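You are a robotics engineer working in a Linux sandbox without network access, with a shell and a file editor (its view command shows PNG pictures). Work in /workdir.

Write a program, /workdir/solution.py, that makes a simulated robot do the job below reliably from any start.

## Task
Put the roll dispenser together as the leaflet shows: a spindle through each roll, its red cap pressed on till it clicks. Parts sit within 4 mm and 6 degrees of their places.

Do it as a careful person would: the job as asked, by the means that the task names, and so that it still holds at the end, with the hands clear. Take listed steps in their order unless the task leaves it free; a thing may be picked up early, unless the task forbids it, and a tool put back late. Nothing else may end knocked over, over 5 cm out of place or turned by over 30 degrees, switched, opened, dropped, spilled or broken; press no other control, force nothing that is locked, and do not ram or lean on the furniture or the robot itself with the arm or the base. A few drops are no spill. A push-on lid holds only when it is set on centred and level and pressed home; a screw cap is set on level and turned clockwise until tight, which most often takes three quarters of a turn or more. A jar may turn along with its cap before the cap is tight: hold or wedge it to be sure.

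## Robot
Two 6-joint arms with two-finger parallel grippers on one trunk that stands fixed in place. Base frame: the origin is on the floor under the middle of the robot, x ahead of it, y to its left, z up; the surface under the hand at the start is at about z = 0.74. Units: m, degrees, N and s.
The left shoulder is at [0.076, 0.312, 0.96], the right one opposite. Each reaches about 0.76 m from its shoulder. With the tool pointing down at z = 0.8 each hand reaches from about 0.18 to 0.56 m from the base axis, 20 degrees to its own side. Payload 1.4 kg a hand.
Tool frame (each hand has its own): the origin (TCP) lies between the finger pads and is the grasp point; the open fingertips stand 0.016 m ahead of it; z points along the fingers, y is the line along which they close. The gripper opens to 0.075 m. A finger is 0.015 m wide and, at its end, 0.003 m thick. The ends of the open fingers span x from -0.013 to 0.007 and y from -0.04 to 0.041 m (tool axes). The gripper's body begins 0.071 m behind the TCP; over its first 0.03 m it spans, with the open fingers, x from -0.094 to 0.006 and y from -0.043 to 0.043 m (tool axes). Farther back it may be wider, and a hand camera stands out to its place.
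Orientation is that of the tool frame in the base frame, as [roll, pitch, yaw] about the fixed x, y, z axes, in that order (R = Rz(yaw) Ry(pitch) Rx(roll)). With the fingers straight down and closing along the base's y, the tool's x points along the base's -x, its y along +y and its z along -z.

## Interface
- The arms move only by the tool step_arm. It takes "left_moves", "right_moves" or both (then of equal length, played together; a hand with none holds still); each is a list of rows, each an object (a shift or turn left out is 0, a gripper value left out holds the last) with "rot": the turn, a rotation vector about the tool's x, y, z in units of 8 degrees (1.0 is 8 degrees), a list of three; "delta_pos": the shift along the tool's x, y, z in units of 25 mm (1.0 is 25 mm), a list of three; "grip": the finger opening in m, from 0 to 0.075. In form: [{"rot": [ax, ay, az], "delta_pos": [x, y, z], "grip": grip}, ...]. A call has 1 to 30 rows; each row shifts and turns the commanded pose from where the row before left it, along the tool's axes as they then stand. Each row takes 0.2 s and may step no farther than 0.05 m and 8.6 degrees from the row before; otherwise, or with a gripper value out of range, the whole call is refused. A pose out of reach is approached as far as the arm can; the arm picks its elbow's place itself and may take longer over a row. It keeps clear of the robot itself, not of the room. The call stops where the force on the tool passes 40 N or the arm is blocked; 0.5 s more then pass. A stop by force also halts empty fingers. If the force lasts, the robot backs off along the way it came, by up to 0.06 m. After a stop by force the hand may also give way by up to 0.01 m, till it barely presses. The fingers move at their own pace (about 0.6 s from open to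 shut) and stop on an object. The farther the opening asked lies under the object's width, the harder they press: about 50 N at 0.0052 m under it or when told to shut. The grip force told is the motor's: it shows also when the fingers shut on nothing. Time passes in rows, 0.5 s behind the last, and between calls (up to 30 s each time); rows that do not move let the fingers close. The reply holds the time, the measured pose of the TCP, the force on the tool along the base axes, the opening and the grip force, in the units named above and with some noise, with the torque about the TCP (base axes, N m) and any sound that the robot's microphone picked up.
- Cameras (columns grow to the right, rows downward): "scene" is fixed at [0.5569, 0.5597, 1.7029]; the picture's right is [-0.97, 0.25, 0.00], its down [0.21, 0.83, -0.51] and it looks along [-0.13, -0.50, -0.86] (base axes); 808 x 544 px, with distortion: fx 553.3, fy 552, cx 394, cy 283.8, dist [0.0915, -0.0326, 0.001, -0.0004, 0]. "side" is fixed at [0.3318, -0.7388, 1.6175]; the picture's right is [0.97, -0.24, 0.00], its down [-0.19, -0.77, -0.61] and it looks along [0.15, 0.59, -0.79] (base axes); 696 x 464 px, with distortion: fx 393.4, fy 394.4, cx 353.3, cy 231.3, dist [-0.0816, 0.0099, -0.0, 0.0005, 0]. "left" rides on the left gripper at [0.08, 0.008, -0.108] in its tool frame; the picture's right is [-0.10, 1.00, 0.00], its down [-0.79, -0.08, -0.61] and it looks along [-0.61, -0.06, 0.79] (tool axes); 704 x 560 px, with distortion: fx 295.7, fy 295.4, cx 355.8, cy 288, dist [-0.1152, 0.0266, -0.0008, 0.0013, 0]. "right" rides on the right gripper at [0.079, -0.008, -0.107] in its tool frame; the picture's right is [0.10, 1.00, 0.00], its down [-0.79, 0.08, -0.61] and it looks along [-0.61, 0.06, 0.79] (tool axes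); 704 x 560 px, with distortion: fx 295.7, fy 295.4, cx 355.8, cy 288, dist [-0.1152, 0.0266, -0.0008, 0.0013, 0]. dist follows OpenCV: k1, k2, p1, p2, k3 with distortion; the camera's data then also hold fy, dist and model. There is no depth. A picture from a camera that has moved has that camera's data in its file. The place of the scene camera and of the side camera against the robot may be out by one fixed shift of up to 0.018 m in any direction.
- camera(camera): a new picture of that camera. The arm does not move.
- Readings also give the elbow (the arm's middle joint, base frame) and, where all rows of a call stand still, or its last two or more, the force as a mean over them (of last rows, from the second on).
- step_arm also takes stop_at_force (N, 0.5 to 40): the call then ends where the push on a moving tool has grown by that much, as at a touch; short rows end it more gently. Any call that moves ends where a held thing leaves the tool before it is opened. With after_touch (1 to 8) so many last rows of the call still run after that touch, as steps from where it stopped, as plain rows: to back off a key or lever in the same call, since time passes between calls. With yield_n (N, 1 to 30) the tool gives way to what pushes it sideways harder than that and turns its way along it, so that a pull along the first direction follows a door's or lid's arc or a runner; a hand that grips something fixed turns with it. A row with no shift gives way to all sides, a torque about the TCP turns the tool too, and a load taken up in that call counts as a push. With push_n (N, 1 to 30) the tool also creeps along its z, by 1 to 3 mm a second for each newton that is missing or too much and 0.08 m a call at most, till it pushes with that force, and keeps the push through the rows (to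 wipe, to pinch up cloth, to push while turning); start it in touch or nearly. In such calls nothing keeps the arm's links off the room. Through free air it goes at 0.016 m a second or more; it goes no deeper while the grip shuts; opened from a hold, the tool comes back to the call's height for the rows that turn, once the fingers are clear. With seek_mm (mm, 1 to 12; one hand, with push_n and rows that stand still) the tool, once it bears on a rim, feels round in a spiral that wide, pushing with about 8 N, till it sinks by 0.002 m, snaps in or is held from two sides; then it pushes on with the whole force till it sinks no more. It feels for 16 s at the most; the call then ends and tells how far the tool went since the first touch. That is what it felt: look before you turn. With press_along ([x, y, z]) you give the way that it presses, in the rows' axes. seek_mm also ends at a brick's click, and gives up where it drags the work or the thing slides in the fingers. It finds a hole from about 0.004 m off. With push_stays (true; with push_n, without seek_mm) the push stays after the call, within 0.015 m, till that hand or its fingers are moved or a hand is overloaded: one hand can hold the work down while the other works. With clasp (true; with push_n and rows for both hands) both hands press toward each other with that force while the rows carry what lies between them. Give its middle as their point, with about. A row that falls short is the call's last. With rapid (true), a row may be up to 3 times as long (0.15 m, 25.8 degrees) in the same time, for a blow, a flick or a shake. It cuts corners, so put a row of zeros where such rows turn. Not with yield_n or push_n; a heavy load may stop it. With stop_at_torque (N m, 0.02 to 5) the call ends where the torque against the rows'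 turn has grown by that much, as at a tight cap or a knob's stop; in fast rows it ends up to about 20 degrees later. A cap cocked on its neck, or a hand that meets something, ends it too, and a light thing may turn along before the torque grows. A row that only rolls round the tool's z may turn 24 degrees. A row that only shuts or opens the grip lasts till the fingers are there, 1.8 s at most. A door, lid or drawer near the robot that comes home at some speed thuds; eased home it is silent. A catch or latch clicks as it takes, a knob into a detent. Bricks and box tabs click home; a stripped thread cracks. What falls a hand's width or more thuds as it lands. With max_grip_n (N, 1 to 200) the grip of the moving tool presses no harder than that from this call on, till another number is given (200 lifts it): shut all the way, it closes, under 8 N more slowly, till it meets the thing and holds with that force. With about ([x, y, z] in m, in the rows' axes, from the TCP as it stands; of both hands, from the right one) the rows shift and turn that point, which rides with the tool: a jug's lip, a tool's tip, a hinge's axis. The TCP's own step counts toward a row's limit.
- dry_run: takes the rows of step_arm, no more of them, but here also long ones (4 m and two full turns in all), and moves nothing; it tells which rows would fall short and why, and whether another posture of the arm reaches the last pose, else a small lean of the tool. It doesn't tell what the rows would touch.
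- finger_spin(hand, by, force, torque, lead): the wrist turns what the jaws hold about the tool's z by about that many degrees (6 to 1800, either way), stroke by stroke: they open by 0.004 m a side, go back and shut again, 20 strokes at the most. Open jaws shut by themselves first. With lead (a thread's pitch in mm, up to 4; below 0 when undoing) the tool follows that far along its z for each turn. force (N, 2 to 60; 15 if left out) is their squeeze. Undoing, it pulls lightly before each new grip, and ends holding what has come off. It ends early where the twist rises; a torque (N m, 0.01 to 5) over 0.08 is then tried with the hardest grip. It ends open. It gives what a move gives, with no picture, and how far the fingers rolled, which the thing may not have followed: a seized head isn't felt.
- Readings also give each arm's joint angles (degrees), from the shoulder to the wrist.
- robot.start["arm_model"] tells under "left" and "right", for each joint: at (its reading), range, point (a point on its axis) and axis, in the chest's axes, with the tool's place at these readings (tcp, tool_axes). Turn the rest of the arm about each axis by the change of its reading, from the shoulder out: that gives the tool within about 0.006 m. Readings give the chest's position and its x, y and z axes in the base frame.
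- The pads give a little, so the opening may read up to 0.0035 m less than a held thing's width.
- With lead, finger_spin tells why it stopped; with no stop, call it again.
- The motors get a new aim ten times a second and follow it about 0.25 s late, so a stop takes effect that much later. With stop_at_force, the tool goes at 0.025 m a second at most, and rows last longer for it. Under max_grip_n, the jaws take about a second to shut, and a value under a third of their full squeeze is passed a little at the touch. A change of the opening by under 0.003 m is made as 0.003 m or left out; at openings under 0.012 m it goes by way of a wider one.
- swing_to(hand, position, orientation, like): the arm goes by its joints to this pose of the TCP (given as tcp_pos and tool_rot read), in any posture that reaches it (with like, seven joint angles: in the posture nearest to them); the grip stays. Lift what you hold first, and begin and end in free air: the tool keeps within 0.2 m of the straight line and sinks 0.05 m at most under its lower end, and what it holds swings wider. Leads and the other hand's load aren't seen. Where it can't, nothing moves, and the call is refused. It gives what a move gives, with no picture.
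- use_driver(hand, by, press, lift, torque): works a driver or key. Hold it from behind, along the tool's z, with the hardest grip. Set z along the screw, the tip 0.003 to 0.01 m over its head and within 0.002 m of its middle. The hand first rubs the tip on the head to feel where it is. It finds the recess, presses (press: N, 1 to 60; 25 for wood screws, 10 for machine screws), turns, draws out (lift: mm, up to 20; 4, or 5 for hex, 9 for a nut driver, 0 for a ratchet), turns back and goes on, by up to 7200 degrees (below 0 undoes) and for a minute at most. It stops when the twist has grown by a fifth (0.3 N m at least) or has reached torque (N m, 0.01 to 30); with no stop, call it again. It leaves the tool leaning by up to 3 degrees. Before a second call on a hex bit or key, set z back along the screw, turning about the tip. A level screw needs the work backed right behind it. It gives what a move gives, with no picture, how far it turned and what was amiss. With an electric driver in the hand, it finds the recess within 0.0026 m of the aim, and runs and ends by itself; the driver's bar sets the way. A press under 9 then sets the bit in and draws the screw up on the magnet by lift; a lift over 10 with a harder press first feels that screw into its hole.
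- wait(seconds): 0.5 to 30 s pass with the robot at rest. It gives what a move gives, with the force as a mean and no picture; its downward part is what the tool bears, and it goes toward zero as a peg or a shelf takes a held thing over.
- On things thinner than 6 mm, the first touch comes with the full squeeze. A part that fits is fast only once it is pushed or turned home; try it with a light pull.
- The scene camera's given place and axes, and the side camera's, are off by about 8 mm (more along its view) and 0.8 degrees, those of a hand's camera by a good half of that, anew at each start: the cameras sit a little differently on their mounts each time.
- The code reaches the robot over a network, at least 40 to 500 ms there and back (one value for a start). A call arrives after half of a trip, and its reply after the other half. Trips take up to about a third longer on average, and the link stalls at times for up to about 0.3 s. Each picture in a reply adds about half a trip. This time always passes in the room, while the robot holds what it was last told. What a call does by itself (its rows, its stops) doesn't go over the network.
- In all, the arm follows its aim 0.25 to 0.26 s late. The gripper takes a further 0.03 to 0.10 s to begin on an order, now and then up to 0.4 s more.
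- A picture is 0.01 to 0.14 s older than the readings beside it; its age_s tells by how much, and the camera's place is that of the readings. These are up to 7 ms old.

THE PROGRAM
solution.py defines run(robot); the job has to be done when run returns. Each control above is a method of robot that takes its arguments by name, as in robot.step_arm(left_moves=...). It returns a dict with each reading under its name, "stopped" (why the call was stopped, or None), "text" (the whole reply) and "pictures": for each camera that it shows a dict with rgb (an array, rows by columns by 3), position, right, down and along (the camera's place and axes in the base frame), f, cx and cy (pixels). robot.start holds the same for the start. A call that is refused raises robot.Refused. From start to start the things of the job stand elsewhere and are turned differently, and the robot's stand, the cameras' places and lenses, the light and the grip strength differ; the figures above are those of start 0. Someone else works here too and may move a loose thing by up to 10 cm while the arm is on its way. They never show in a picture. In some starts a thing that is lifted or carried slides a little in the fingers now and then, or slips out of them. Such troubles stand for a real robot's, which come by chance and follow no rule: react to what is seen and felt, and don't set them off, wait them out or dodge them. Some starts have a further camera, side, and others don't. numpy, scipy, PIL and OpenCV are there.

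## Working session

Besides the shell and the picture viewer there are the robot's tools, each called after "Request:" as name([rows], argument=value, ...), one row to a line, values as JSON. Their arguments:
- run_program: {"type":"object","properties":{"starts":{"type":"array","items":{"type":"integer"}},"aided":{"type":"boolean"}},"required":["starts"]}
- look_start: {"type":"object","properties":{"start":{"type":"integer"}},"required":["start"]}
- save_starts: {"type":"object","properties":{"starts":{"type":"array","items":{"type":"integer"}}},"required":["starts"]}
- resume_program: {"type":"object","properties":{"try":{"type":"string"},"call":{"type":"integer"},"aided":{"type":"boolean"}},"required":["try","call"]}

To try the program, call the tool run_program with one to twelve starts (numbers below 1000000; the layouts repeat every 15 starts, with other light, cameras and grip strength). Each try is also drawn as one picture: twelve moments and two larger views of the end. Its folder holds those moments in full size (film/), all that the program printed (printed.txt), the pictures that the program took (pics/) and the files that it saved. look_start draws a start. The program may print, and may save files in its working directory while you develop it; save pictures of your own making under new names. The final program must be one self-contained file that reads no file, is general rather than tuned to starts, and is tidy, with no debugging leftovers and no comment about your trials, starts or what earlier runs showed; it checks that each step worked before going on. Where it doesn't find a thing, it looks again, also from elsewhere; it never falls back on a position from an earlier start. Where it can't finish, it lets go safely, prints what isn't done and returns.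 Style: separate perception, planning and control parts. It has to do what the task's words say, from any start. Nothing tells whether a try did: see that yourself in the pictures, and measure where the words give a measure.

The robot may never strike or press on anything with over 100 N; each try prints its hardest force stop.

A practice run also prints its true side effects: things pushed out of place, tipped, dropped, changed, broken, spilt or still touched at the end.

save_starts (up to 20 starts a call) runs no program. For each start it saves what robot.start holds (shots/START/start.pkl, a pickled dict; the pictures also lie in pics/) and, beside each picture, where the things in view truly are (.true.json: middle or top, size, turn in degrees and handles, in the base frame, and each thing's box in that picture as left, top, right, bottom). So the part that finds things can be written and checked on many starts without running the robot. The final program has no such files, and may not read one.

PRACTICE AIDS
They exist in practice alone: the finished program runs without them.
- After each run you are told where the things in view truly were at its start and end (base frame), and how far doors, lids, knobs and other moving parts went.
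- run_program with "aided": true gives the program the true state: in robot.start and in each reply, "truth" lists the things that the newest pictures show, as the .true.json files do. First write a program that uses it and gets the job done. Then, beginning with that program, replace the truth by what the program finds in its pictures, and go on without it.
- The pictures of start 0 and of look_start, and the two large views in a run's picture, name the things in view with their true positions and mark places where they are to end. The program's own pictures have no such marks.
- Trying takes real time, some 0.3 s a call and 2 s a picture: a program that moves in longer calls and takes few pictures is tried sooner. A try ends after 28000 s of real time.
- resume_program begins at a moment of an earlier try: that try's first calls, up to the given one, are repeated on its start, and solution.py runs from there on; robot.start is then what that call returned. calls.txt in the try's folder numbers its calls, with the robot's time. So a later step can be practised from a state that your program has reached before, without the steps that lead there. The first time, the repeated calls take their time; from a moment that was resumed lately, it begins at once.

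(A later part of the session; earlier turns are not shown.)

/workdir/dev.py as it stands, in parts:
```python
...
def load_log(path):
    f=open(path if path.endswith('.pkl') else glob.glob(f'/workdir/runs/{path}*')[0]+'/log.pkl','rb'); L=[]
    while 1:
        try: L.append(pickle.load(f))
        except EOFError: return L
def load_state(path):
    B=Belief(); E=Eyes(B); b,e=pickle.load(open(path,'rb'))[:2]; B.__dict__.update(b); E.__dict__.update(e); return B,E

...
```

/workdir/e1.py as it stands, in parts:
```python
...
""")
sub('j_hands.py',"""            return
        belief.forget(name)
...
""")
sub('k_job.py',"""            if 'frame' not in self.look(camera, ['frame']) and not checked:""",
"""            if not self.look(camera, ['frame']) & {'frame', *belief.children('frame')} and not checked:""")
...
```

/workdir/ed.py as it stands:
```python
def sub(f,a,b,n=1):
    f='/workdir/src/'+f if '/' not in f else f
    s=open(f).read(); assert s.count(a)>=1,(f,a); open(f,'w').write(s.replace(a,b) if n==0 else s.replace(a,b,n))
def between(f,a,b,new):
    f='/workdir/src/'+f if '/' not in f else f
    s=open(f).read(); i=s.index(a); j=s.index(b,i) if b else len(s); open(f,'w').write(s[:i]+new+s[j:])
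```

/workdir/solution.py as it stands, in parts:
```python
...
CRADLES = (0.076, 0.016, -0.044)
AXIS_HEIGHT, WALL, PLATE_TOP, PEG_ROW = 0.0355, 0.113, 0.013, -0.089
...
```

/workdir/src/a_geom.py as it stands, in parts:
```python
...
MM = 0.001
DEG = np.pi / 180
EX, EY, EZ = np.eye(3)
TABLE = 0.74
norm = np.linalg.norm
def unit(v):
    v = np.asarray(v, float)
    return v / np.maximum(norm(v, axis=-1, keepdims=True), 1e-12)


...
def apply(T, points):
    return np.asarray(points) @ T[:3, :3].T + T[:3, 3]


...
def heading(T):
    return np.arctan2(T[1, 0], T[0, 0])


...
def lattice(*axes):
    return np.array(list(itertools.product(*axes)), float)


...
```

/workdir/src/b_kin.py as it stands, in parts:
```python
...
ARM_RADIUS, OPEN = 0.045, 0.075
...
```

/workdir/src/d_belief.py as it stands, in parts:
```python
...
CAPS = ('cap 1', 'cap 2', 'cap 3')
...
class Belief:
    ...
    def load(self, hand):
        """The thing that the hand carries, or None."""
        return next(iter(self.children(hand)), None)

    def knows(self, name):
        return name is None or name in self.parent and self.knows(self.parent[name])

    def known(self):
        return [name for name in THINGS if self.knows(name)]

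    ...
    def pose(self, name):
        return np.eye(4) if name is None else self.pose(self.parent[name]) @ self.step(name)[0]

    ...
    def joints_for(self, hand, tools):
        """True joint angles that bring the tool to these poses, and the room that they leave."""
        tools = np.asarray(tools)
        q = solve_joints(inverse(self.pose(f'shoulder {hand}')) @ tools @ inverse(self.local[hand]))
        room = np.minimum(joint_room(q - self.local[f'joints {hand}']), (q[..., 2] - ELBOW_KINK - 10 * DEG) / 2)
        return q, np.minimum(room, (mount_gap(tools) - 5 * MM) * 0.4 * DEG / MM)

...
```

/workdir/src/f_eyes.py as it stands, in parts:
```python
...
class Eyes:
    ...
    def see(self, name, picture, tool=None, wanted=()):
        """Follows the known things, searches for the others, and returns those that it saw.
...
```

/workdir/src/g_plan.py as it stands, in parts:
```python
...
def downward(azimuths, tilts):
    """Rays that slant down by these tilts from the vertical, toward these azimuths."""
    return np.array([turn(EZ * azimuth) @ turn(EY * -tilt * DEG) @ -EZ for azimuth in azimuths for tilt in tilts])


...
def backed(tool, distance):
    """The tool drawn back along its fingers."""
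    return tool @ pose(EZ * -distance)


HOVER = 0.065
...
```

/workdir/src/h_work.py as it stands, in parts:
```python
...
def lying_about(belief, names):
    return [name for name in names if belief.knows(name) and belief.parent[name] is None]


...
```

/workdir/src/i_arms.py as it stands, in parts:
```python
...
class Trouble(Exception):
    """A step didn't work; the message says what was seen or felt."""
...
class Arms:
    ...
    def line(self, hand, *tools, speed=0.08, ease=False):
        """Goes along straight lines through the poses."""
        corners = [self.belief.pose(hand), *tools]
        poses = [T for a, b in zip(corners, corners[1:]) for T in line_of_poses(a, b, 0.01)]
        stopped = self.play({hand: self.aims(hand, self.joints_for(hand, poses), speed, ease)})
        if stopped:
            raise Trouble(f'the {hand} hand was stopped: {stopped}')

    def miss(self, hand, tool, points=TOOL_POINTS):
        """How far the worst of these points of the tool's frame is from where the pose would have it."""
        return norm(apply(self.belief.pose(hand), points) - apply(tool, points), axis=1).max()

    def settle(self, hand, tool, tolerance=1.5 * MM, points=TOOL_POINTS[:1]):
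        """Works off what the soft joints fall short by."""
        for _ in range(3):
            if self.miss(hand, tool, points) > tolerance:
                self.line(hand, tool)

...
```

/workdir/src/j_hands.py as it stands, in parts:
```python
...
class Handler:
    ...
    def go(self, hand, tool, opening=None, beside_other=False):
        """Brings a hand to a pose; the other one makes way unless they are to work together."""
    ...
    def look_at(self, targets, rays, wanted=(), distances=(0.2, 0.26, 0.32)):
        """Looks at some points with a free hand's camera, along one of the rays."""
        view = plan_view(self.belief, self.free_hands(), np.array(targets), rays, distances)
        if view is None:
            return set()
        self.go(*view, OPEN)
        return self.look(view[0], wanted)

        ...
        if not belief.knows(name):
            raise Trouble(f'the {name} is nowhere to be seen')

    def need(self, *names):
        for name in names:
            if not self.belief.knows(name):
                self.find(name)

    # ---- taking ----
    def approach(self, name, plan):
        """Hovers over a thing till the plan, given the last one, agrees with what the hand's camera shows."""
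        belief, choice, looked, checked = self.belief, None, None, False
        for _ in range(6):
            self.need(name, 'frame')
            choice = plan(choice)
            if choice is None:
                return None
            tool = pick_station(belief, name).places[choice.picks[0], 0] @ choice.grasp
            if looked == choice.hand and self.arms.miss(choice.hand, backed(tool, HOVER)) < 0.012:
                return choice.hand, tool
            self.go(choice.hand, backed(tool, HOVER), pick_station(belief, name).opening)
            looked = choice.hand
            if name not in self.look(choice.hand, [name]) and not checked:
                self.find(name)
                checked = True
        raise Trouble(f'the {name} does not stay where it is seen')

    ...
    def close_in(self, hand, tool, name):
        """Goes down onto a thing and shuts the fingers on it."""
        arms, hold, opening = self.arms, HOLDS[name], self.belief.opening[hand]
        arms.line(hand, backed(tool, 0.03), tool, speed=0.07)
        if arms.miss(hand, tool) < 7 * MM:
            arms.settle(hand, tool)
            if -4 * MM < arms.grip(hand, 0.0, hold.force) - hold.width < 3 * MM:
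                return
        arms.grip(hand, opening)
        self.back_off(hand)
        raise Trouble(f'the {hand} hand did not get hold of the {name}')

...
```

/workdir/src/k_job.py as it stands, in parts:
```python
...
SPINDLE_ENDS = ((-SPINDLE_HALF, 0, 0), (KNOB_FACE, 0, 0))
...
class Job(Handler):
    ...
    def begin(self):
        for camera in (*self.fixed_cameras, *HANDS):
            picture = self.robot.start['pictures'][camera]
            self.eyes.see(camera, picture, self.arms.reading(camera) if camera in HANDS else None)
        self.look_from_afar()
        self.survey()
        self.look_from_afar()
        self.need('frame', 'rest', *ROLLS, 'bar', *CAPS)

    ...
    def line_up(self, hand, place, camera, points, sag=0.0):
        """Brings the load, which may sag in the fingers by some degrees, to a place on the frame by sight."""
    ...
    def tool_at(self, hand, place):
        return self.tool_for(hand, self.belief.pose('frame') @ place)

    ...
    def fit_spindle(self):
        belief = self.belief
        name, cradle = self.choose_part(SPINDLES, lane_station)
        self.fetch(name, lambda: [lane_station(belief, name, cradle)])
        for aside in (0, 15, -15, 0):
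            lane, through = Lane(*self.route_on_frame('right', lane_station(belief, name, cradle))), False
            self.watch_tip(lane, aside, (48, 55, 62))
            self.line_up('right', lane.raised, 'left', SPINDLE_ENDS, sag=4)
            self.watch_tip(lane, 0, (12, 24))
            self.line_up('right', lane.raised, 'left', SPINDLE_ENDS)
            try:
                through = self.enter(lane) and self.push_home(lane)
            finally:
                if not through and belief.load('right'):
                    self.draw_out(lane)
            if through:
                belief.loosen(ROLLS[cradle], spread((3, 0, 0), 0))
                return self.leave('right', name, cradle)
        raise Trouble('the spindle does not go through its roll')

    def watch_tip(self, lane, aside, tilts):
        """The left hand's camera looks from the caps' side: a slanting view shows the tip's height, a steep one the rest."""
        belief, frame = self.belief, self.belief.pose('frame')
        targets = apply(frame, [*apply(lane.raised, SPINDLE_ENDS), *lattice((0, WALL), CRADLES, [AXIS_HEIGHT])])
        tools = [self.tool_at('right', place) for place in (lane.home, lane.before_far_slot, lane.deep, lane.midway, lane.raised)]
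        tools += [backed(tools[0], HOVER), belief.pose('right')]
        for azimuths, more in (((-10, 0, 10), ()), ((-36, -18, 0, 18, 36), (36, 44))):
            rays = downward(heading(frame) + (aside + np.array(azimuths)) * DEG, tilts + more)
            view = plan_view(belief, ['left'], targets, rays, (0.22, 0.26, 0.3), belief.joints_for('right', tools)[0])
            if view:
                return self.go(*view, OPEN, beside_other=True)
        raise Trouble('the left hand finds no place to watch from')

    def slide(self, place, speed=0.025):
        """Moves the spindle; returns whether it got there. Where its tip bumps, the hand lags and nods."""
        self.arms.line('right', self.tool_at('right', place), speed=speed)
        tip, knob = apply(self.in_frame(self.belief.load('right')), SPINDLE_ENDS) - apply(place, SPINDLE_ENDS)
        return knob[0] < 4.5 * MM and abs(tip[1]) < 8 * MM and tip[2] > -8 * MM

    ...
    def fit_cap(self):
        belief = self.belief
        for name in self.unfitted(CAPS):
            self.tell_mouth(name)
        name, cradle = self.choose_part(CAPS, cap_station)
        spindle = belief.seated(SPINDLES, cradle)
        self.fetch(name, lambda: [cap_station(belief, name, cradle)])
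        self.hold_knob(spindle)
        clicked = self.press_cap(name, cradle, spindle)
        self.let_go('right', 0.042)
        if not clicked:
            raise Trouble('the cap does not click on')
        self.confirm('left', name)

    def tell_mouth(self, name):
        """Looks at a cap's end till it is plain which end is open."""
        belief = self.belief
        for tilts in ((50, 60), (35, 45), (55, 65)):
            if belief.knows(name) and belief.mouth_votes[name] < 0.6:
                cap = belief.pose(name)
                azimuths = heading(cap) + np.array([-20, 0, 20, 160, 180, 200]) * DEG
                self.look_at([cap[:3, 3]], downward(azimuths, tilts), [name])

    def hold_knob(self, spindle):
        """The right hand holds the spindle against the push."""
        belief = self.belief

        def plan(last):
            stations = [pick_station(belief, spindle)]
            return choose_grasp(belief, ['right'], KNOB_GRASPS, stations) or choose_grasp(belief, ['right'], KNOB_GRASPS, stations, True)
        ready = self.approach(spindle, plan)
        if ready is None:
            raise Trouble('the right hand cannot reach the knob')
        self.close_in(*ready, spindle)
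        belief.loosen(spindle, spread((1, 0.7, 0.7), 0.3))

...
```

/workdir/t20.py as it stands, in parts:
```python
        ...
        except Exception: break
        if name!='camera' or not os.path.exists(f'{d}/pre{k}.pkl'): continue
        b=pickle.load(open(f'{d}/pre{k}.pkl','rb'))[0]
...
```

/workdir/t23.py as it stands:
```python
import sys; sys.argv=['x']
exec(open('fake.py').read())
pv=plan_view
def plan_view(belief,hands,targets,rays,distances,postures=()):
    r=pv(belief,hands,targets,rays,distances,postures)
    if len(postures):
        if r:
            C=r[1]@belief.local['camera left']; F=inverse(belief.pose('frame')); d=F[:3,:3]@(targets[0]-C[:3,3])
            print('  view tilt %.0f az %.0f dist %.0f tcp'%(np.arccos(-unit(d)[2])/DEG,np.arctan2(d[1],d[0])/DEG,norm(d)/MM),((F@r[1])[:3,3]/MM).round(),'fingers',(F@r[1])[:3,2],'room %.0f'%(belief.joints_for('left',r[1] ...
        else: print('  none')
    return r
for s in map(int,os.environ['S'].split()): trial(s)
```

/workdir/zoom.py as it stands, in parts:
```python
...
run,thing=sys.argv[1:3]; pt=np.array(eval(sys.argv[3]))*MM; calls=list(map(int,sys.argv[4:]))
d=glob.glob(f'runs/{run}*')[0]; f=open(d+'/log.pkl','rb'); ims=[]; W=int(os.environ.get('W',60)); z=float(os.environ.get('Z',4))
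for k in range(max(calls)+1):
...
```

```bash
cd /workdir && python3 - <<'E'
from ed import *
sub('k_job.py',"""            self.watch_tip(lane, aside, (48, 55, 62))
            self.line_up('right', lane.raised, 'left', SPINDLE_ENDS, sag=4)
            self.watch_tip(lane, 0, (12, 24))
            self.line_up('right', lane.raised, 'left', SPINDLE_ENDS)
""","""            self.aim_spindle(lane, aside)
""")
between('k_job.py',"    def watch_tip(self","    def slide(self",'''    def aim_spindle(self, lane, aside):
        """The left hand's camera finds the tip in two views: one from the caps' side, and one across that."""
        def rays(azimuths, tilts):
            return downward(heading(self.belief.pose('frame')) + np.array(azimuths) * DEG, tilts)
        if not (self.watch_tip(lane, rays((aside - 10, aside, aside + 10), (48, 55, 62)))
                or self.watch_tip(lane, rays(range(-40, 41, 20), (40, 50, 60, 68)))):
            raise Trouble('the left hand finds no place to watch from')
        self.line_up('right', lane.raised, 'left', SPINDLE_ENDS, sag=4)
        first = unit(apply(self.belief.pose(self.belief.load('right')), SPINDLE_ENDS[0]) - self.belief.pose('camera left')[:3, 3])
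        others = rays(range(-90, 91, 15), (12, 24, 36, 48))
        if self.watch_tip(lane, others[others @ first < np.cos(27 * DEG)]):
            self.line_up('right', lane.raised, 'left', SPINDLE_ENDS)

    def watch_tip(self, lane, rays):
        """Returns whether the left hand found a view along one of the rays, clear of the right hand's way."""
        belief = self.belief
        targets = apply(belief.pose('frame'), [*apply(lane.raised, SPINDLE_ENDS), *lattice((0, WALL), CRADLES, [AXIS_HEIGHT])])
        tools = [self.tool_at('right', place) for place in (lane.home, lane.before_far_slot, lane.deep, lane.midway, lane.raised)]
        postures = belief.joints_for('right', [*tools, backed(tools[0], HOVER), belief.pose('right')])[0]
        view = plan_view(belief, ['left'], targets, rays, (0.22, 0.26, 0.3), postures)
        if view:
            self.go(*view, OPEN, beside_other=True)
        return view is not None

''')
E
S="0 11" python3 t23.py > f0.txt & S="14 5" python3 t23.py > f1.txt; wait; cat f0.txt f1.txt; awk '/==== fit_cap/{c++} c>=1' runs/011_start20/trace.txt | grep "====\|TROUBLE\|LOOK\|lay_down" | cut -c1-200 | head -40
```

```text
  view tilt 48 az 10 dist 300 tcp [-27.   4. 201.] fingers [ 0.33  0.15 -0.93] room 30
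  view tilt 48 az 60 dist 300 tcp [  75. -123.  241.] fingers [ 0.31  0.51 -0.8 ] room 8
  view tilt 55 az 10 dist 300 tcp [-55.  52. 161.] fingers [ 0.47 -0.01 -0.88] room 26
  view tilt 48 az 75 dist 300 tcp [ 78. -71. 238.] fingers [ 0.23  0.57 -0.79] room 27
  view tilt 55 az 10 dist 300 tcp [-16.  82. 176.] fingers [ 0.81 -0.27 -0.52] room 12
  view tilt 36 az 45 dist 300 tcp [ 61. -69. 203.] fingers [-0.01  0.26 -0.96] room 19
The dispenser is put together.
== 0: t 486 calls 243 pics 51 compute 21 (worst 12.6) real~23 min frame [395.  40.] -84 takes 15 
  view tilt 62 az 10 dist 300 tcp [-29. -25. 159.] fingers [ 0.56  0.05 -0.82] room 15
  view tilt 36 az 30 dist 300 tcp [ 53. -31. 215.] fingers [ 0.44  0.47 -0.76] room 7
  view tilt 55 az 10 dist 300 tcp [-32. -79. 160.] fingers [ 0.44  0.18 -0.88] room 13
  view tilt 48 az 75 dist 300 tcp [ 57. -69. 248.] fingers [ 0.52  0.79 -0.33] room 7
  view tilt 48 az 10 dist 300 tcp [ -45. -116.  159.] fingers [ 0.83 -0.3  -0.48] room 14
  view tilt 36 az 60 dist 300 tcp [ 46. -77. 260.] fingers [ 0.63  0.61 -0.48] room 14
The dispenser is put together.
== 11: t 537 calls 264 pics 57 compute 24 (worst 13.3) real~25 min frame [ 365. -220.] -114 takes 17 {('shift', 'right', 'table'): -0.2}
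  view tilt 48 az 10 dist 260 tcp [  -1. -125.  145.] fingers [ 0.33  0.24 -0.91] room 17
  view tilt 24 az 45 dist 300 tcp [  23. -144.  220.] fingers [-0.13  0.51 -0.85] room 9
  view tilt 48 az 10 dist 260 tcp [ -1. -65. 145.] fingers [ 0.33  0.24 -0.91] room 12
  view tilt 36 az 60 dist 300 tcp [  28. -121.  189.] fingers [-0.15  0.67 -0.72] room 15
  view tilt 62 az 10 dist 300 tcp [-16.  -6. 170.] fingers [ 0.81  0.34 -0.48] room 20
  view tilt 48 az 45 dist 300 tcp [ 61. -64. 185.] fingers [ 0.42  0.68 -0.61] room 24
The dispenser is put together.
== 14: t 572 calls 283 pics 60 compute 23 (worst 9.0) real~27 min frame [ 470. -140.] -96 takes 18 {('fit_bar', 'bar', 'frame'): -0.7}
  view tilt 62 az -0 dist 300 tcp [-46.  29. 157.] fingers [ 0.56  0.05 -0.82] room 24
  view tilt 48 az 30 dist 300 tcp [  9. -51. 243.] fingers [ 0.92  0.26 -0.3 ] room 19
  view tilt 62 az 10 dist 300 tcp [-40.  45. 163.] fingers [ 0.89 -0.04 -0.46] room 38
  view tilt 36 az 0 dist 300 tcp [-10.  60. 201.] fingers [ 0.68 -0.15 -0.72] room 13
  view tilt 55 az 10 dist 300 tcp [-69.  78. 133.] fingers [ 0.59 -0.24 -0.77] room 22
  view tilt 48 az 45 dist 300 tcp [-36.   7. 178.] fingers [ 0.33  0.17 -0.93] room 19
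The dispenser is put together.
== 5: t 508 calls 254 pics 53 compute 26 (worst 16.8) real~24 min frame [ 350. -180.] -78 takes 16 
==== fit_cap() after call 241 t429
243 LOOK left by look_at 1.8s frame:6,-6,0/-1 rest:2,-9,0/0 green:7,-8,0/-1 white:7,-8,-1/-1 brown:6,-7,0/-1 bar:-1,-11,0/-1 s1:5,-7,-1/179 s2:6,-7,-1/-1 s3:7,-7,-1/0 c1:11,-7,0/-1 c2:11,-7,0/0 c3:8,-
245 LOOK left by approach 1.2s frame:6,-6,0/-1 bar:-1,-11,0/-1 s1:5,-7,0/179 c1:10,-7,0/-1 c2:11,-7,0/0 c3:8,-5,-1/0
251 LOOK right by approach 1.7s frame:6,-7,0/-1 rest:2,-9,0/0 green:7,-7,0/-1 white:6,-7,0/-1 brown:6,-6,0/-1 s1:5,-8,0/179 s2:6,-7,-1/-1 s3:7,-7,-1/0
256 LOOK left by press_cap 1.5s frame:6,-6,0/-1 s2:6,-6,-1/-1 c2:8,-7,-2/3 c3:8,-5,-1/0
271 LOOK left by confirm 1.7s frame:6,-7,1/-1 green:7,-7,0/-1 brown:6,-6,0/-1 bar:-1,-11,0/-1 c2:7,-7,-1/-1 c3:8,-5,-1/0
==== fit_cap() after call 271 t472
273 LOOK left by approach 1.5s frame:6,-7,1/-1 green:7,-7,0/-1 white:6,-7,0/-1 brown:6,-6,0/-1 bar:-1,-11,-1/-1 s1:6,-9,0/179 c2:7,-6,-1/-1 c3:8,-5,-1/0
279 LOOK right by approach 1.6s frame:6,-7,1/-1 rest:2,-9,0/0 green:7,-7,0/-1 white:6,-7,0/-1 brown:6,-6,1/-1 s1:6,-7,0/179 s2:6,-7,-1/-1 s3:6,-7,0/-1
285 LOOK left by press_cap 1.4s frame:6,-7,1/-1 green:7,-8,0/-1 c2:7,-7,-1/-1 c3:6,-6,0/4
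300 LOOK left by confirm 1.5s frame:6,-7,1/-1 rest:2,-9,0/0 green:7,-8,0/-1 white:7,-7,0/-1 brown:6,-6,0/-1 bar:-1,-11,-1/-1 s1:5,-7,0/179 c2:7,-7,-1/-1 c3:7,-7,-1/-1
==== fit_cap() after call 300 t512
302 LOOK left by approach 3.2s bar:-1,-11,-1/-1 ['MISSED', 'cap 1'] ['LOST', 'cap 1']
303 LOOK scene by find 1.6s frame:6,-7,1/-1 rest:2,-9,0/0 green:7,-8,0/-1 white:7,-7,0/-1 brown:6,-6,0/-1 s1:5,-8,0/179 s2:5,-7,-1/-1 s3:6,-7,0/-1 c1:11,-8,0/180 c2:8,-7,-1/-1 c3:7,-6,-1/-1
305 LOOK left by approach 0.3s c1:10,-8,0/180
  310 t538 lay_down>go>travel L n22 at[520 151 815] F[-1  1  0] w26.7 lead[ 0  0 -2  1  0  0] push0   
311 LOOK left by lay_down 0.3s c1:11,-4,0/179
  312 t540 shift>lay_down>line L n3 at[521 153 777] F[1 0 1] w26.7 lead[ 0  0 -1  1  0  0] push0   
  313 t541 shift>lay_down>line L n3 at[520 152 762] F[-1  0  4] w26.7 lead[ 0  1 -1  1  0  0] push0   
  314 t542 lay_down>let_go>grip L n1 at[520 152 759] F[ 2  0 -1] w43.7 lead[ 0  0 -1  0  0  0] push0   
316 LOOK left by lay_down 0.5s c1:11,-3,0/179
318 LOOK left by approach 1.3s frame:6,-6,1/-1 green:7,-7,0/-1 white:7,-7,0/-1 bar:-1,-10,-1/0 s1:5,-7,0/179 c1:11,-3,0/179 c3:7,-5,-1/-1
326 LOOK right by approach 1.5s frame:6,-6,1/-1 rest:2,-8,0/0 green:7,-7,0/-1 white:7,-9,0/-1 brown:6,-5,1/-1 s1:5,-8,0/179 s2:4,-5,0/0 s3:5,-5,0/-1
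331 LOOK left by press_cap 1.4s frame:6,-6,1/-1 brown:6,-5,0/-1 c1:8,-6,-1/179 c2:7,-6,-1/-1 c3:7,-6,-1/-1
339 LOOK left by press_cap 1.4s frame:6,-6,1/-1 c1:8,-5,-1/175 c2:7,-6,-1/-1 c3:7,-5,-1/-1
348 LOOK left by press_cap 1.2s frame:6,-6,1/-1 brown:6,-5,0/-1 c1:8,-4,-1/176 c2:7,-6,-1/-1 c3:7,-5,-1/0
357 LOOK left by press_cap 1.3s frame:6,-6,1/-1 c1:8,-4,-1/176 c2:7,-6,-1/-1 c3:7,-5,-2/0
367 LOOK left by press_cap 1.3s frame:6,-6,1/-1 brown:6,-5,0/-1 c1:8,-5,-2/176 c2:7,-6,-1/-1 c3:7,-6,-2/0
377 LOOK left by press_cap 1.3s frame:6,-6,1/-1 brown:6,-5,0/-1 c1:8,-4,-2/174 c2:7,-6,-2/-1 c3:7,-5,-2/0
TROUBLE the cap does not click on ['attempt', 'method', 'fit_cap']
  389 t645 lay_down>go>travel L n11 at[542  59 810] F[-2  1  0] w27.0 lead[0 0 0 0 1 0] push0 on frame [-204.2  187.2   63.8] [11.7 56.1 -0.8]  
390 LOOK left by lay_down 0.8s frame:6,-5,1/-1
  391 t647 empty_hand>lay_down>line L n3 at[544  61 770] F[ 2 -1  1] w27.0 lead[ 0  0  0 -1  1  1] push0 on frame [-205.8  189.1   24. ] [11.1 56.2 -0.1]  
  392 t648 empty_hand>lay_down>line L n2 at[542  60 756] F[1 0 1] w26.7 lead[ 0  0  0 -1  1  1] push0 on frame [-205.1  186.9   10.1] [11.1 56.2 -0.1]  
  393 t649 lay_down>let_go>grip L n1 at[543  60 756] F[-2  2  1] w44.0 lead[0 0 0 0 1 0] push0   
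395 LOOK left by lay_down 0.9s frame:6,-6,1/-1 green:6,-6,0/-1 c1:8,-8,0/179
399 LOOK scene by recover 1.3s frame:5,-6,1/-1 rest:1,-9,0/0 green:6,-7,0/-1 white:6,-8,0/-1 brown:5,-6,0/-1 bar:-1,-11,-1/-1 s1:4,-6,0/179 s2:4,-6,0/-1 s3:4,-6,0/-1 c1:9,-8,0/179 c2:7,-7,-2/-1 c3:7,-
400 LOOK side by recover 1.3s frame:5,-6,1/-1 rest:1,-9,0/0 green:6,-7,0/-1 white:6,-8,0/-1 brown:5,-6,0/-1 bar:-2,-11,-1/-1 s1:5,-7,0/179 c1:9,-8,0/179 c2:7,-7,-1/-1 c3:6,-6,-1/0
==== fit_cap() after call 400 t658
402 LOOK left by approach 0.9s frame:5,-6,1/-1 green:6,-6,0/-1 c1:9,-8,0/179
```

```bash
cd /workdir && grep -B12 -A3 "TROUBLE" runs/011_start23/trace.txt | cut -c1-190; grep -B6 -A2 "MISSED', 'cap 1" runs/011_start20/trace.txt | cut -c1-190 | head -20; grep -h "close_in>line" -A1 runs/011_start{16,19,20,23}/trace.txt | grep -c settle;  grep -h "close_in>line" runs/011_start{16,19,20,23}/trace.txt | wc -l
```

```text
  32 t94 take>close_in>line L n5 at[258 460 772] F[0 1 2] w57.6 lead[0 0 0 0 0 0] push0   
  33 t94 close_in>settle>line L n1 at[258 460 770] F[-1  1  0] w57.6 lead[0 1 0 0 0 0] push0   
  34 t96 take>close_in>grip L n1 at[258 460 770] F[ 0 -1 -2] w43.6 lead[0 1 0 0 0 0] push0   
  35 t98 shift>lift>line L n5 at[258 460 828] F[ 0  0 -3] w43.6 lead[0 0 0 0 0 0] push0   
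  36 t100 lay_down>go>travel L n5 at[280 540 820] F[-1 -2  0] w43.6 lead[0 0 0 0 0 0] push0   
37 LOOK left by lay_down 0.5s white:3,-4,0/-1 brown:0,1,1/-1
  38 t102 shift>lay_down>line L n3 at[279 540 783] F[-1 -1  0] w43.6 lead[0 0 0 0 0 0] push0   
  39 t103 shift>lay_down>line L n2 at[280 540 770] F[0 0 7] w43.6 lead[0 1 0 0 0 0] push0   
  40 t104 lay_down>let_go>grip L n1 at[279 539 768] F[-1 -2  1] w57.6 lead[0 0 0 0 0 0] push0   
  41 t106 let_go>back_off>line L n5 at[279 541 832] F[ 0  0 -1] w57.6 lead[0 0 0 0 0 0] push0   
42 LOOK left by lay_down 0.5s white:3,-5,0/-1 brown:1,0,0/-1
==== place_frame() after call 42 t106
TROUBLE the frame cannot be slid to its site ['attempt', 'method', 'place_frame']
  43 t111 clear_hands>empty_hand>exert L n1 at[280 541 832] F[1 0 0] w57.6 lead[0 0 0 0 0 0] push0   
  44 t112 clear_hands>empty_hand>exert R n1 at[ 271 -422  971] F[1 0 0] w75.0 lead[0 0 0 0 0 0] push0   
  45 t114 clear_hands>park>travel L n8 at[270 419 970] F[1 0 0] w57.6 lead[ 0  0  0  0  0 -1] push0   
--
  317 t573 approach>go>travel L n8 at[277 598 818] F[-4 -2 -1] w43.8 lead[0 0 0 0 0 1] push0   
318 LOOK left by approach 1.4s frame:-3,-2,0/-1 green:-2,-4,-1/-1 white:-2,-2,0/0 brown:-3,-2,0/-1 s1:-3,-5,0/-1 c1:1,1,0/-1 c2:-1,-2,0/-1
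  319 t576 take>close_in>line L n5 at[253 600 761] F[0 0 1] w43.8 lead[0 0 1 0 0 0] push0   
  320 t577 close_in>settle>line L n1 at[251 598 758] F[2 2 0] w43.8 lead[0 0 0 1 0 0] push0   
  321 t578 close_in>settle>line L n1 at[253 600 760] F[-2 -2  1] w43.8 lead[0 0 0 1 0 0] push0   
  322 t579 take>close_in>grip L n1 at[253 600 760] F[0 0 0] w26.8 lead[0 0 0 0 0 0] push0   
  323 t581 fetch>lift>line L n5 at[252 600 817] F[ 0  1 -1] w26.8 lead[ 0 -1  0  0  0  0] push0   
  324 t582 approach>go>travel R n2 at[394 121 830] F[ 0 -1 -2] w44.8 lead[ 0  0 -1  1  0  0] push0   
325 LOOK right by approach 2.2s frame:-3,-2,1/-1 green:-3,-4,-1/-1 white:-2,-2,0/-1 brown:-3,-2,0/-1 s1:-3,-4,0/-1 s2:-3,-3,1/179 s3:-3,-5,0/179
  326 t586 hold_knob>close_in>line R n5 at[380 160 786] F[-2 -3  0] w44.8 lead[ 0  0  0 -1  0  0] push0   
  327 t587 hold_knob>close_in>grip R n1 at[380 161 786] F[-2 -4  0] w44.8 lead[ 0  0  1 -1  0  0] push0   
  328 t589 close_in>back_off>line R n5 at[388 129 843] F[2 1 1] w44.8 lead[ 0 -1  2 -1  0  0] push0   
TROUBLE the right hand did not get hold of the spindle 1 ['attempt', 'method', 'fit_cap', 'hold_knob', 'close_in']
  329 t590 clear_hands>empty_hand>exert L n1 at[253 600 818] F[ 1  0 -1] w26.8 lead[ 0 -1  0  0  0  0] push0   
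  330 t596 lay_down>go>travel L n24 at[245 598 809] F[ 0  2 -2] w26.8 lead[ 0 -1  0  0  0  1] push0   
331 LOOK left by lay_down 0.5s frame:-3,-2,1/-1 c1:0,3,-1/-3
  297 t509 let_go>back_off>line L n5 at[328 -11 827] F[ 1 -1 -1] w41.8 lead[ 0  0  0  0  0 -1] push0   
  298 t510 fit_cap>let_go>grip R n1 at[ 387 -316  780] F[1 0 0] w41.8 lead[0 0 0 0 0 0] push0   
  299 t512 let_go>back_off>line R n5 at[ 394 -343  838] F[ 0  1 -1] w41.8 lead[0 0 0 0 0 0] push0   
300 LOOK left by confirm 1.5s frame:6,-7,1/-1 rest:2,-9,0/0 green:7,-8,0/-1 white:7,-7,0/-1 brown:6,-6,0/-1 bar:-1,-11,-1/-1 s1:5,-7,0/179 c2:7,-7,-1/-1 c3:7,-7,-1/-1
==== fit_cap() after call 300 t512
  301 t516 approach>go>travel L n7 at[577 134 803] F[0 0 0] w44.6 lead[ 0  0 -1  0  0 -1] push0   
302 LOOK left by approach 3.2s bar:-1,-11,-1/-1 ['MISSED', 'cap 1'] ['LOST', 'cap 1']
303 LOOK scene by find 1.6s frame:6,-7,1/-1 rest:2,-9,0/0 green:7,-8,0/-1 white:7,-7,0/-1 brown:6,-6,0/-1 s1:5,-8,0/179 s2:5,-7,-1/-1 s3:6,-7,0/-1 c1:11,-8,0/180 c2:8,-7,-1/-1 c3:7,-6,-1/-1
  304 t527 approach>go>travel L n24 at[564  85 822] F[ 5 -1  0] w44.6 lead[ 0  0 -1  0  0  0] push0   
65
86
```

```bash
cd /workdir && python3 - <<'E'
from ed import *
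between('k_job.py',"    def tell_mouth(self","    def hold_knob(","")
sub('j_hands.py',"""    # ---- taking ----
""","""    def tell_mouth(self, name):
        \"\"\"Looks at a loose cap's ends till it is plain which one is open.\"\"\"
        belief = self.belief
        for tilts in ((50, 60), (35, 45), (55, 65)):
            if name not in lying_about(belief, CAPS) or belief.mouth_votes[name] >= 0.6:
                return
            cap = belief.pose(name)
            azimuths = heading(cap) + np.array([-20, 0, 20, 160, 180, 200]) * DEG
            self.look_at([cap[:3, 3]], downward(azimuths, tilts), [name])
        belief.mouth_votes[name] = max(belief.mouth_votes[name], 0.6 * belief.knows(name))

    # ---- taking ----
""")
sub('j_hands.py',"""        for _ in range(6):
            self.need(name, 'frame')
""","""        for _ in range(7):
            self.tell_mouth(name)
            self.need(name, 'frame')
""")
sub('j_hands.py',"""        arms.line(hand, backed(tool, 0.03), tool, speed=0.07)
        if arms.miss(hand, tool) < 7 * MM:""","""        arms.line(hand, backed(tool, 0.03), speed=0.07)
        arms.settle(hand, backed(tool, 0.03), 3 * MM)
        arms.line(hand, tool, speed=0.06)
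        if arms.miss(hand, tool) < 7 * MM:""")
sub('k_job.py',"""        if not clicked:
""","""        if not clicked:
            belief.mouth_votes[name] = 0.0
""")
E
cat > t24.py <<'E'
# replays a sample of looks with the present code and compares the seen sets and errors with the trace
from dev import *
import re,resource
tot=0;t0=time.time()
for run in sys.argv[2:]:
    d=glob.glob(f'runs/{run}*')[0]; old={}
    for l in open(d+'/trace.txt'):
        m=re.match(r'(\d+) LOOK \w+ by \w+ [\d.]+s (.*)',l)
        if m: old[int(m[1])]=set(re.findall(r'(\w+):[-\d(]',m[2]))
    f=open(d+'/log.pkl','rb'); k=-1; n=0
    while 1:
        try: name,kw,r=pickle.load(f); k+=1
        except Exception: break
        if k not in old: continue
        n+=1
        if n%int(sys.argv[1]): continue
        B,E=load_state(f'{d}/pre{k}.pkl'); wanted=pickle.load(open(f'{d}/pre{k}.pkl','rb'))[-1]; before={x:B.pose(x) for x in B.known()}
        t=time.time(); seen=E.see(kw['camera'],r['pictures'][kw['camera']],None,wanted); tot+=1
        sh=lambda n:n.replace('spindle ','s').replace(' roll','').replace('ap ','')
        new={sh(x) for x in seen if x!='leaflet'}; lost=[x for x in before if not B.knows(x)]
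        moved=['%s %.0f'%(sh(x),norm(B.pose(x)[:3,3]-T[:3,3])/MM) for x,T in before.items() if B.knows(x) and x!='leaflet' and k>20 and norm(B.pose(x)[:3,3]-T[:3,3])>5*MM]
        if new!=old[k] or lost or moved: print(run,k,kw['camera'],'+',new-old[k] or '','-',old[k]-new or '','lost',lost or '',moved or '','%.1fs'%(time.time()-t))
print(tot,'looks',(time.time()-t0)/tot,'rss MB',resource.getrusage(0).ru_maxrss/1000)
E
export OMP_NUM_THREADS=1 OPENBLAS_NUM_THREADS=1; python3 t24.py 2 011_start16 011_start25 011_start17 > f0.txt 2>&1 & python3 t24.py 2 011_start19 011_start23 011_start18 > f1.txt 2>&1; wait; cat f0.txt f1.txt
```

```text
011_start16 111 right +  - {'brown'} lost   1.3s
011_start16 142 left +  -  lost  ['green 6'] 1.2s
011_start16 207 left +  - {'s1'} lost   1.5s
011_start25 30 left + {'s1'} -  lost   1.2s
011_start25 116 left + {'s3'} -  lost   1.2s
011_start25 126 right + {'c2'} -  lost   1.0s
011_start25 164 left +  -  lost  ['green 5'] 1.8s
011_start25 179 side + {'s2'} -  lost   4.3s
011_start25 188 left + {'s1'} -  lost   3.8s
011_start25 284 scene +  -  lost  ['green 16'] 3.4s
011_start25 301 side +  -  lost  ['green 14'] 2.9s
Traceback (most recent call last):
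  File "/workdir/t24.py", line 18, in <module>
    t=time.time(); seen=E.see(kw['camera'],r['pictures'][kw['camera']],None,wanted); tot+=1
                        ~~~~~^^^^^^^^^^^^^^^^^^^^^^^^^^^^^^^^^^^^^^^^^^^^^^^^^^^^^^
  File "/workdir/src/f_eyes.py", line 103, in see
    if sought and self.search(thing, sweep, camera):
                  ~~~~~~~~~~~^^^^^^^^^^^^^^^^^^^^^^
  File "/workdir/src/f_eyes.py", line 285, in search
    found = [self.try_place(thing, T, sweep.view, camera) for T in group]
             ~~~~~~~~~~~~~~^^^^^^^^^^^^^^^^^^^^^^^^^^^^^^
  File "/workdir/src/f_eyes.py", line 311, in try_place
    return (sighting, T) if whole and not self.is_taken(thing, seen, T[2, 3] < stance(thing)[2, 3] + 0.005) else None
                                          ~~~~~~~~~~~~~^^^^^^^^^^^^^^^^^^^^^^^^^^^^^^^^^^^^^^^^^^^^^^^^^^^^
  File "/workdir/src/f_eyes.py", line 326, in is_taken
    levels = [points] + [points * (1, 1, 0) + EZ * (TABLE + 0.004)] * on_table
                        ~~~~~~~~~~~~~~~~~~~~~~~~~~~~~~~~~~~~~~~~~~~~^~~~~~~~~~
TypeError: can't multiply sequence by non-int of type 'numpy.bool'
Traceback (most recent call last):
  File "/workdir/t24.py", line 18, in <module>
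    t=time.time(); seen=E.see(kw['camera'],r['pictures'][kw['camera']],None,wanted); tot+=1
                        ~~~~~^^^^^^^^^^^^^^^^^^^^^^^^^^^^^^^^^^^^^^^^^^^^^^^^^^^^^^
  File "/workdir/src/f_eyes.py", line 103, in see
    if sought and self.search(thing, sweep, camera):
                  ~~~~~~~~~~~^^^^^^^^^^^^^^^^^^^^^^
  File "/workdir/src/f_eyes.py", line 285, in search
    found = [self.try_place(thing, T, sweep.view, camera) for T in group]
             ~~~~~~~~~~~~~~^^^^^^^^^^^^^^^^^^^^^^^^^^^^^^
  File "/workdir/src/f_eyes.py", line 311, in try_place
    return (sighting, T) if whole and not self.is_taken(thing, seen, T[2, 3] < stance(thing)[2, 3] + 0.005) else None
                                          ~~~~~~~~~~~~~^^^^^^^^^^^^^^^^^^^^^^^^^^^^^^^^^^^^^^^^^^^^^^^^^^^^
  File "/workdir/src/f_eyes.py", line 326, in is_taken
    levels = [points] + [points * (1, 1, 0) + EZ * (TABLE + 0.004)] * on_table
                        ~~~~~~~~~~~~~~~~~~~~~~~~~~~~~~~~~~~~~~~~~~~~^~~~~~~~~~
TypeError: can't multiply sequence by non-int of type 'numpy.bool'
```

```bash
cd /workdir && python3 - <<'E'
from ed import *
sub('f_eyes.py',"levels = [points] + [points * (1, 1, 0) + EZ * (TABLE + 0.004)] * on_table","levels = [points, points * (1, 1, 0) + EZ * (TABLE + 0.004)] if on_table else [points]")
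E
export OMP_NUM_THREADS=1 OPENBLAS_NUM_THREADS=1; python3 t24.py 1 011_start17 011_start18 > f0.txt 2>&1 & python3 t24.py 2 011_start19 011_start23 011_start20 > f1.txt 2>&1; wait; cat f0.txt f1.txt; grep "LOST" runs/011_start25/trace.txt | cut -c1-60
```

```text
011_start17 31 right +  -  lost  ['brown 49'] 2.2s
011_start17 48 left +  - {'s1'} lost   1.3s
011_start17 111 side +  - {'green'} lost   1.7s
011_start17 114 scene +  -  lost ['frame', 'brown roll']  4.2s
011_start17 121 scene +  -  lost  ['green 10'] 2.6s
011_start17 122 side +  -  lost  ['green 10'] 2.5s
011_start17 124 right + {'s2'} -  lost   2.5s
011_start17 126 right +  -  lost ['green roll']  4.5s
011_start17 131 left +  -  lost ['cap 2'] ['green 14'] 3.8s
011_start17 135 scene +  -  lost  ['green 5'] 3.1s
011_start17 136 side +  -  lost  ['green 10'] 3.0s
011_start17 137 scene +  -  lost  ['green 10'] 2.4s
011_start17 138 side +  -  lost  ['green 10'] 2.5s
011_start17 142 scene +  -  lost  ['green 10'] 2.5s
011_start17 143 side +  -  lost  ['green 10'] 3.1s
011_start17 147 right +  -  lost ['green roll']  6.8s
011_start17 164 left +  -  lost ['bar']  2.6s
011_start17 176 left +  - {'green'} lost   1.6s
011_start17 190 scene +  - {'white'} lost  ['green 9'] 1.7s
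011_start17 191 side +  -  lost ['white roll'] ['green 18'] 1.8s
011_start17 203 scene +  -  lost  ['green 10'] 1.7s
011_start17 204 side +  -  lost  ['green 10'] 1.7s
011_start17 219 side +  -  lost  ['green 10'] 1.5s
011_start18 8 right + {'s1'} -  lost   1.5s
011_start18 13 left + {'s1'} -  lost   1.5s
011_start18 125 left +  -  lost  ['s2 13'] 1.3s
011_start18 148 scene +  - {'green', 'brown'} lost   1.3s
011_start18 149 side + {'s3'} -  lost  ['green 12'] 2.2s
011_start18 151 left +  -  lost  ['brown 12'] 4.8s
011_start18 152 scene +  -  lost  ['green 12'] 3.0s
011_start18 155 left +  -  lost ['green roll']  5.6s
011_start18 156 scene +  -  lost ['frame']  1.9s
011_start18 158 side + {'green'} -  lost  ['green 27', 'brown 18'] 1.8s
011_start18 160 left +  -  lost  ['green 12', 'brown 10'] 4.6s
011_start18 162 scene +  -  lost  ['green 11', 'brown 7'] 2.7s
011_start18 163 side +  -  lost  ['green 12'] 1.3s
011_start18 169 left +  -  lost  ['green 10', 'brown 12'] 4.8s
011_start18 172 left + {'s1'} -  lost   3.2s
011_start18 176 scene +  -  lost  ['green 17', 'brown 12'] 3.7s
011_start18 177 side +  -  lost  ['green 11'] 1.5s
011_start18 178 scene +  -  lost  ['green 11'] 3.0s
011_start18 179 side +  -  lost  ['green 11'] 2.0s
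011_start18 181 left +  -  lost  ['green 6'] 3.7s
011_start18 183 scene +  - {'frame'} lost  ['green 6'] 3.0s
011_start18 184 side + {'s3'} -  lost   1.4s
011_start18 188 left +  - {'white'} lost   3.1s
011_start18 200 scene +  -  lost  ['green 5'] 2.6s
011_start18 213 left +  -  lost  ['green 7'] 1.1s
011_start18 254 left +  -  lost  ['brown 5'] 0.9s
011_start18 274 left + {'white'} -  lost   1.1s
011_start18 282 left +  - {'white'} lost   2.5s
160 looks 2.311985492706299 rss MB 156.052
011_start19 139 left + {'s1'} -  lost   1.7s
011_start19 276 left +  - {'s1'} lost   1.7s
011_start19 288 left +  - {'bar'} lost   1.8s
011_start19 326 right + {'bar'} -  lost  ['bar 5'] 1.9s
011_start23 8 right + {'s3'} -  lost   1.1s
011_start23 79 left + {'s3'} - {'s2'} lost   1.4s
011_start23 98 left +  -  lost  ['white 59'] 1.0s
011_start23 181 left + {'s1'} -  lost   1.1s
011_start23 286 left +  - {'s2'} lost   1.3s
011_start23 411 left +  - {'s1'} lost   1.8s
011_start20 150 left +  -  lost  ['s3 7'] 1.9s
011_start20 183 left +  -  lost  ['s1 7'] 1.8s
011_start20 202 left +  -  lost  ['s1 8'] 1.8s
011_start20 214 left +  -  lost  ['s1 9'] 1.6s
011_start20 229 side +  -  lost  ['s1 5'] 1.7s
011_start20 245 left + {'brown', 's2'} - {'s1'} lost   2.1s
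011_start20 256 left + {'s1'} -  lost   1.8s
011_start20 273 left +  - {'s1'} lost   1.3s
011_start20 285 left + {'s1'} -  lost   1.2s
011_start20 302 left +  -  lost ['cap 1']  4.3s
011_start20 395 left + {'s1'} -  lost   0.8s
011_start20 417 left +  - {'s1'} lost   1.4s
011_start20 473 left + {'frame'} - {'white'} lost  ['c1 9'] 2.2s
011_start20 481 right +  - {'s3'} lost  ['bar 6'] 1.4s
011_start20 488 right + {'s3'} -  lost   1.4s
125 looks 1.7206583766937256 rss MB 159.528
171 LOOK right by confirm 2.7s frame:1,1,0/0 white:0,1,0/0 b
172 LOOK scene by find 4.8s frame:1,2,0/0 rest:4,0,0/1 white
```

```bash
cd /workdir && wc -l src/*.py && cat fall.sh && ls runs | tail -20
```

```text
   135 src/a_geom.py
    81 src/b_kin.py
   282 src/c_shape.py
   203 src/d_belief.py
   203 src/e_view.py
   345 src/f_eyes.py
   249 src/g_plan.py
   310 src/h_work.py
   144 src/i_arms.py
   240 src/j_hands.py
   430 src/k_job.py
     2 src/l_run.py
    90 src/x_dev.py
  2714 total
#!/bin/bash
# usage: fall.sh [jitter]
j=${1:-0}
(python3 fake.py 0 0.$j 2.$j 4.$j 6.$j 8.$j 10.$j 12.$j > f0.txt 2>&1 ) & python3 fake.py 0 1.$j 3.$j 5.$j 7.$j 9.$j 11.$j 13.$j 14.$j > f1.txt 2>&1; wait; grep -hv "put together" f0.txt f1.txt | cut -c1-330 | uniq -c
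002_start4
003_start4
004_start2
005_start7
006_start7
007_start7
008_start13
009_start13
010_start13
010_start7
011_start15
011_start16
011_start17
011_start18
011_start19
011_start20
011_start23
011_start25
```

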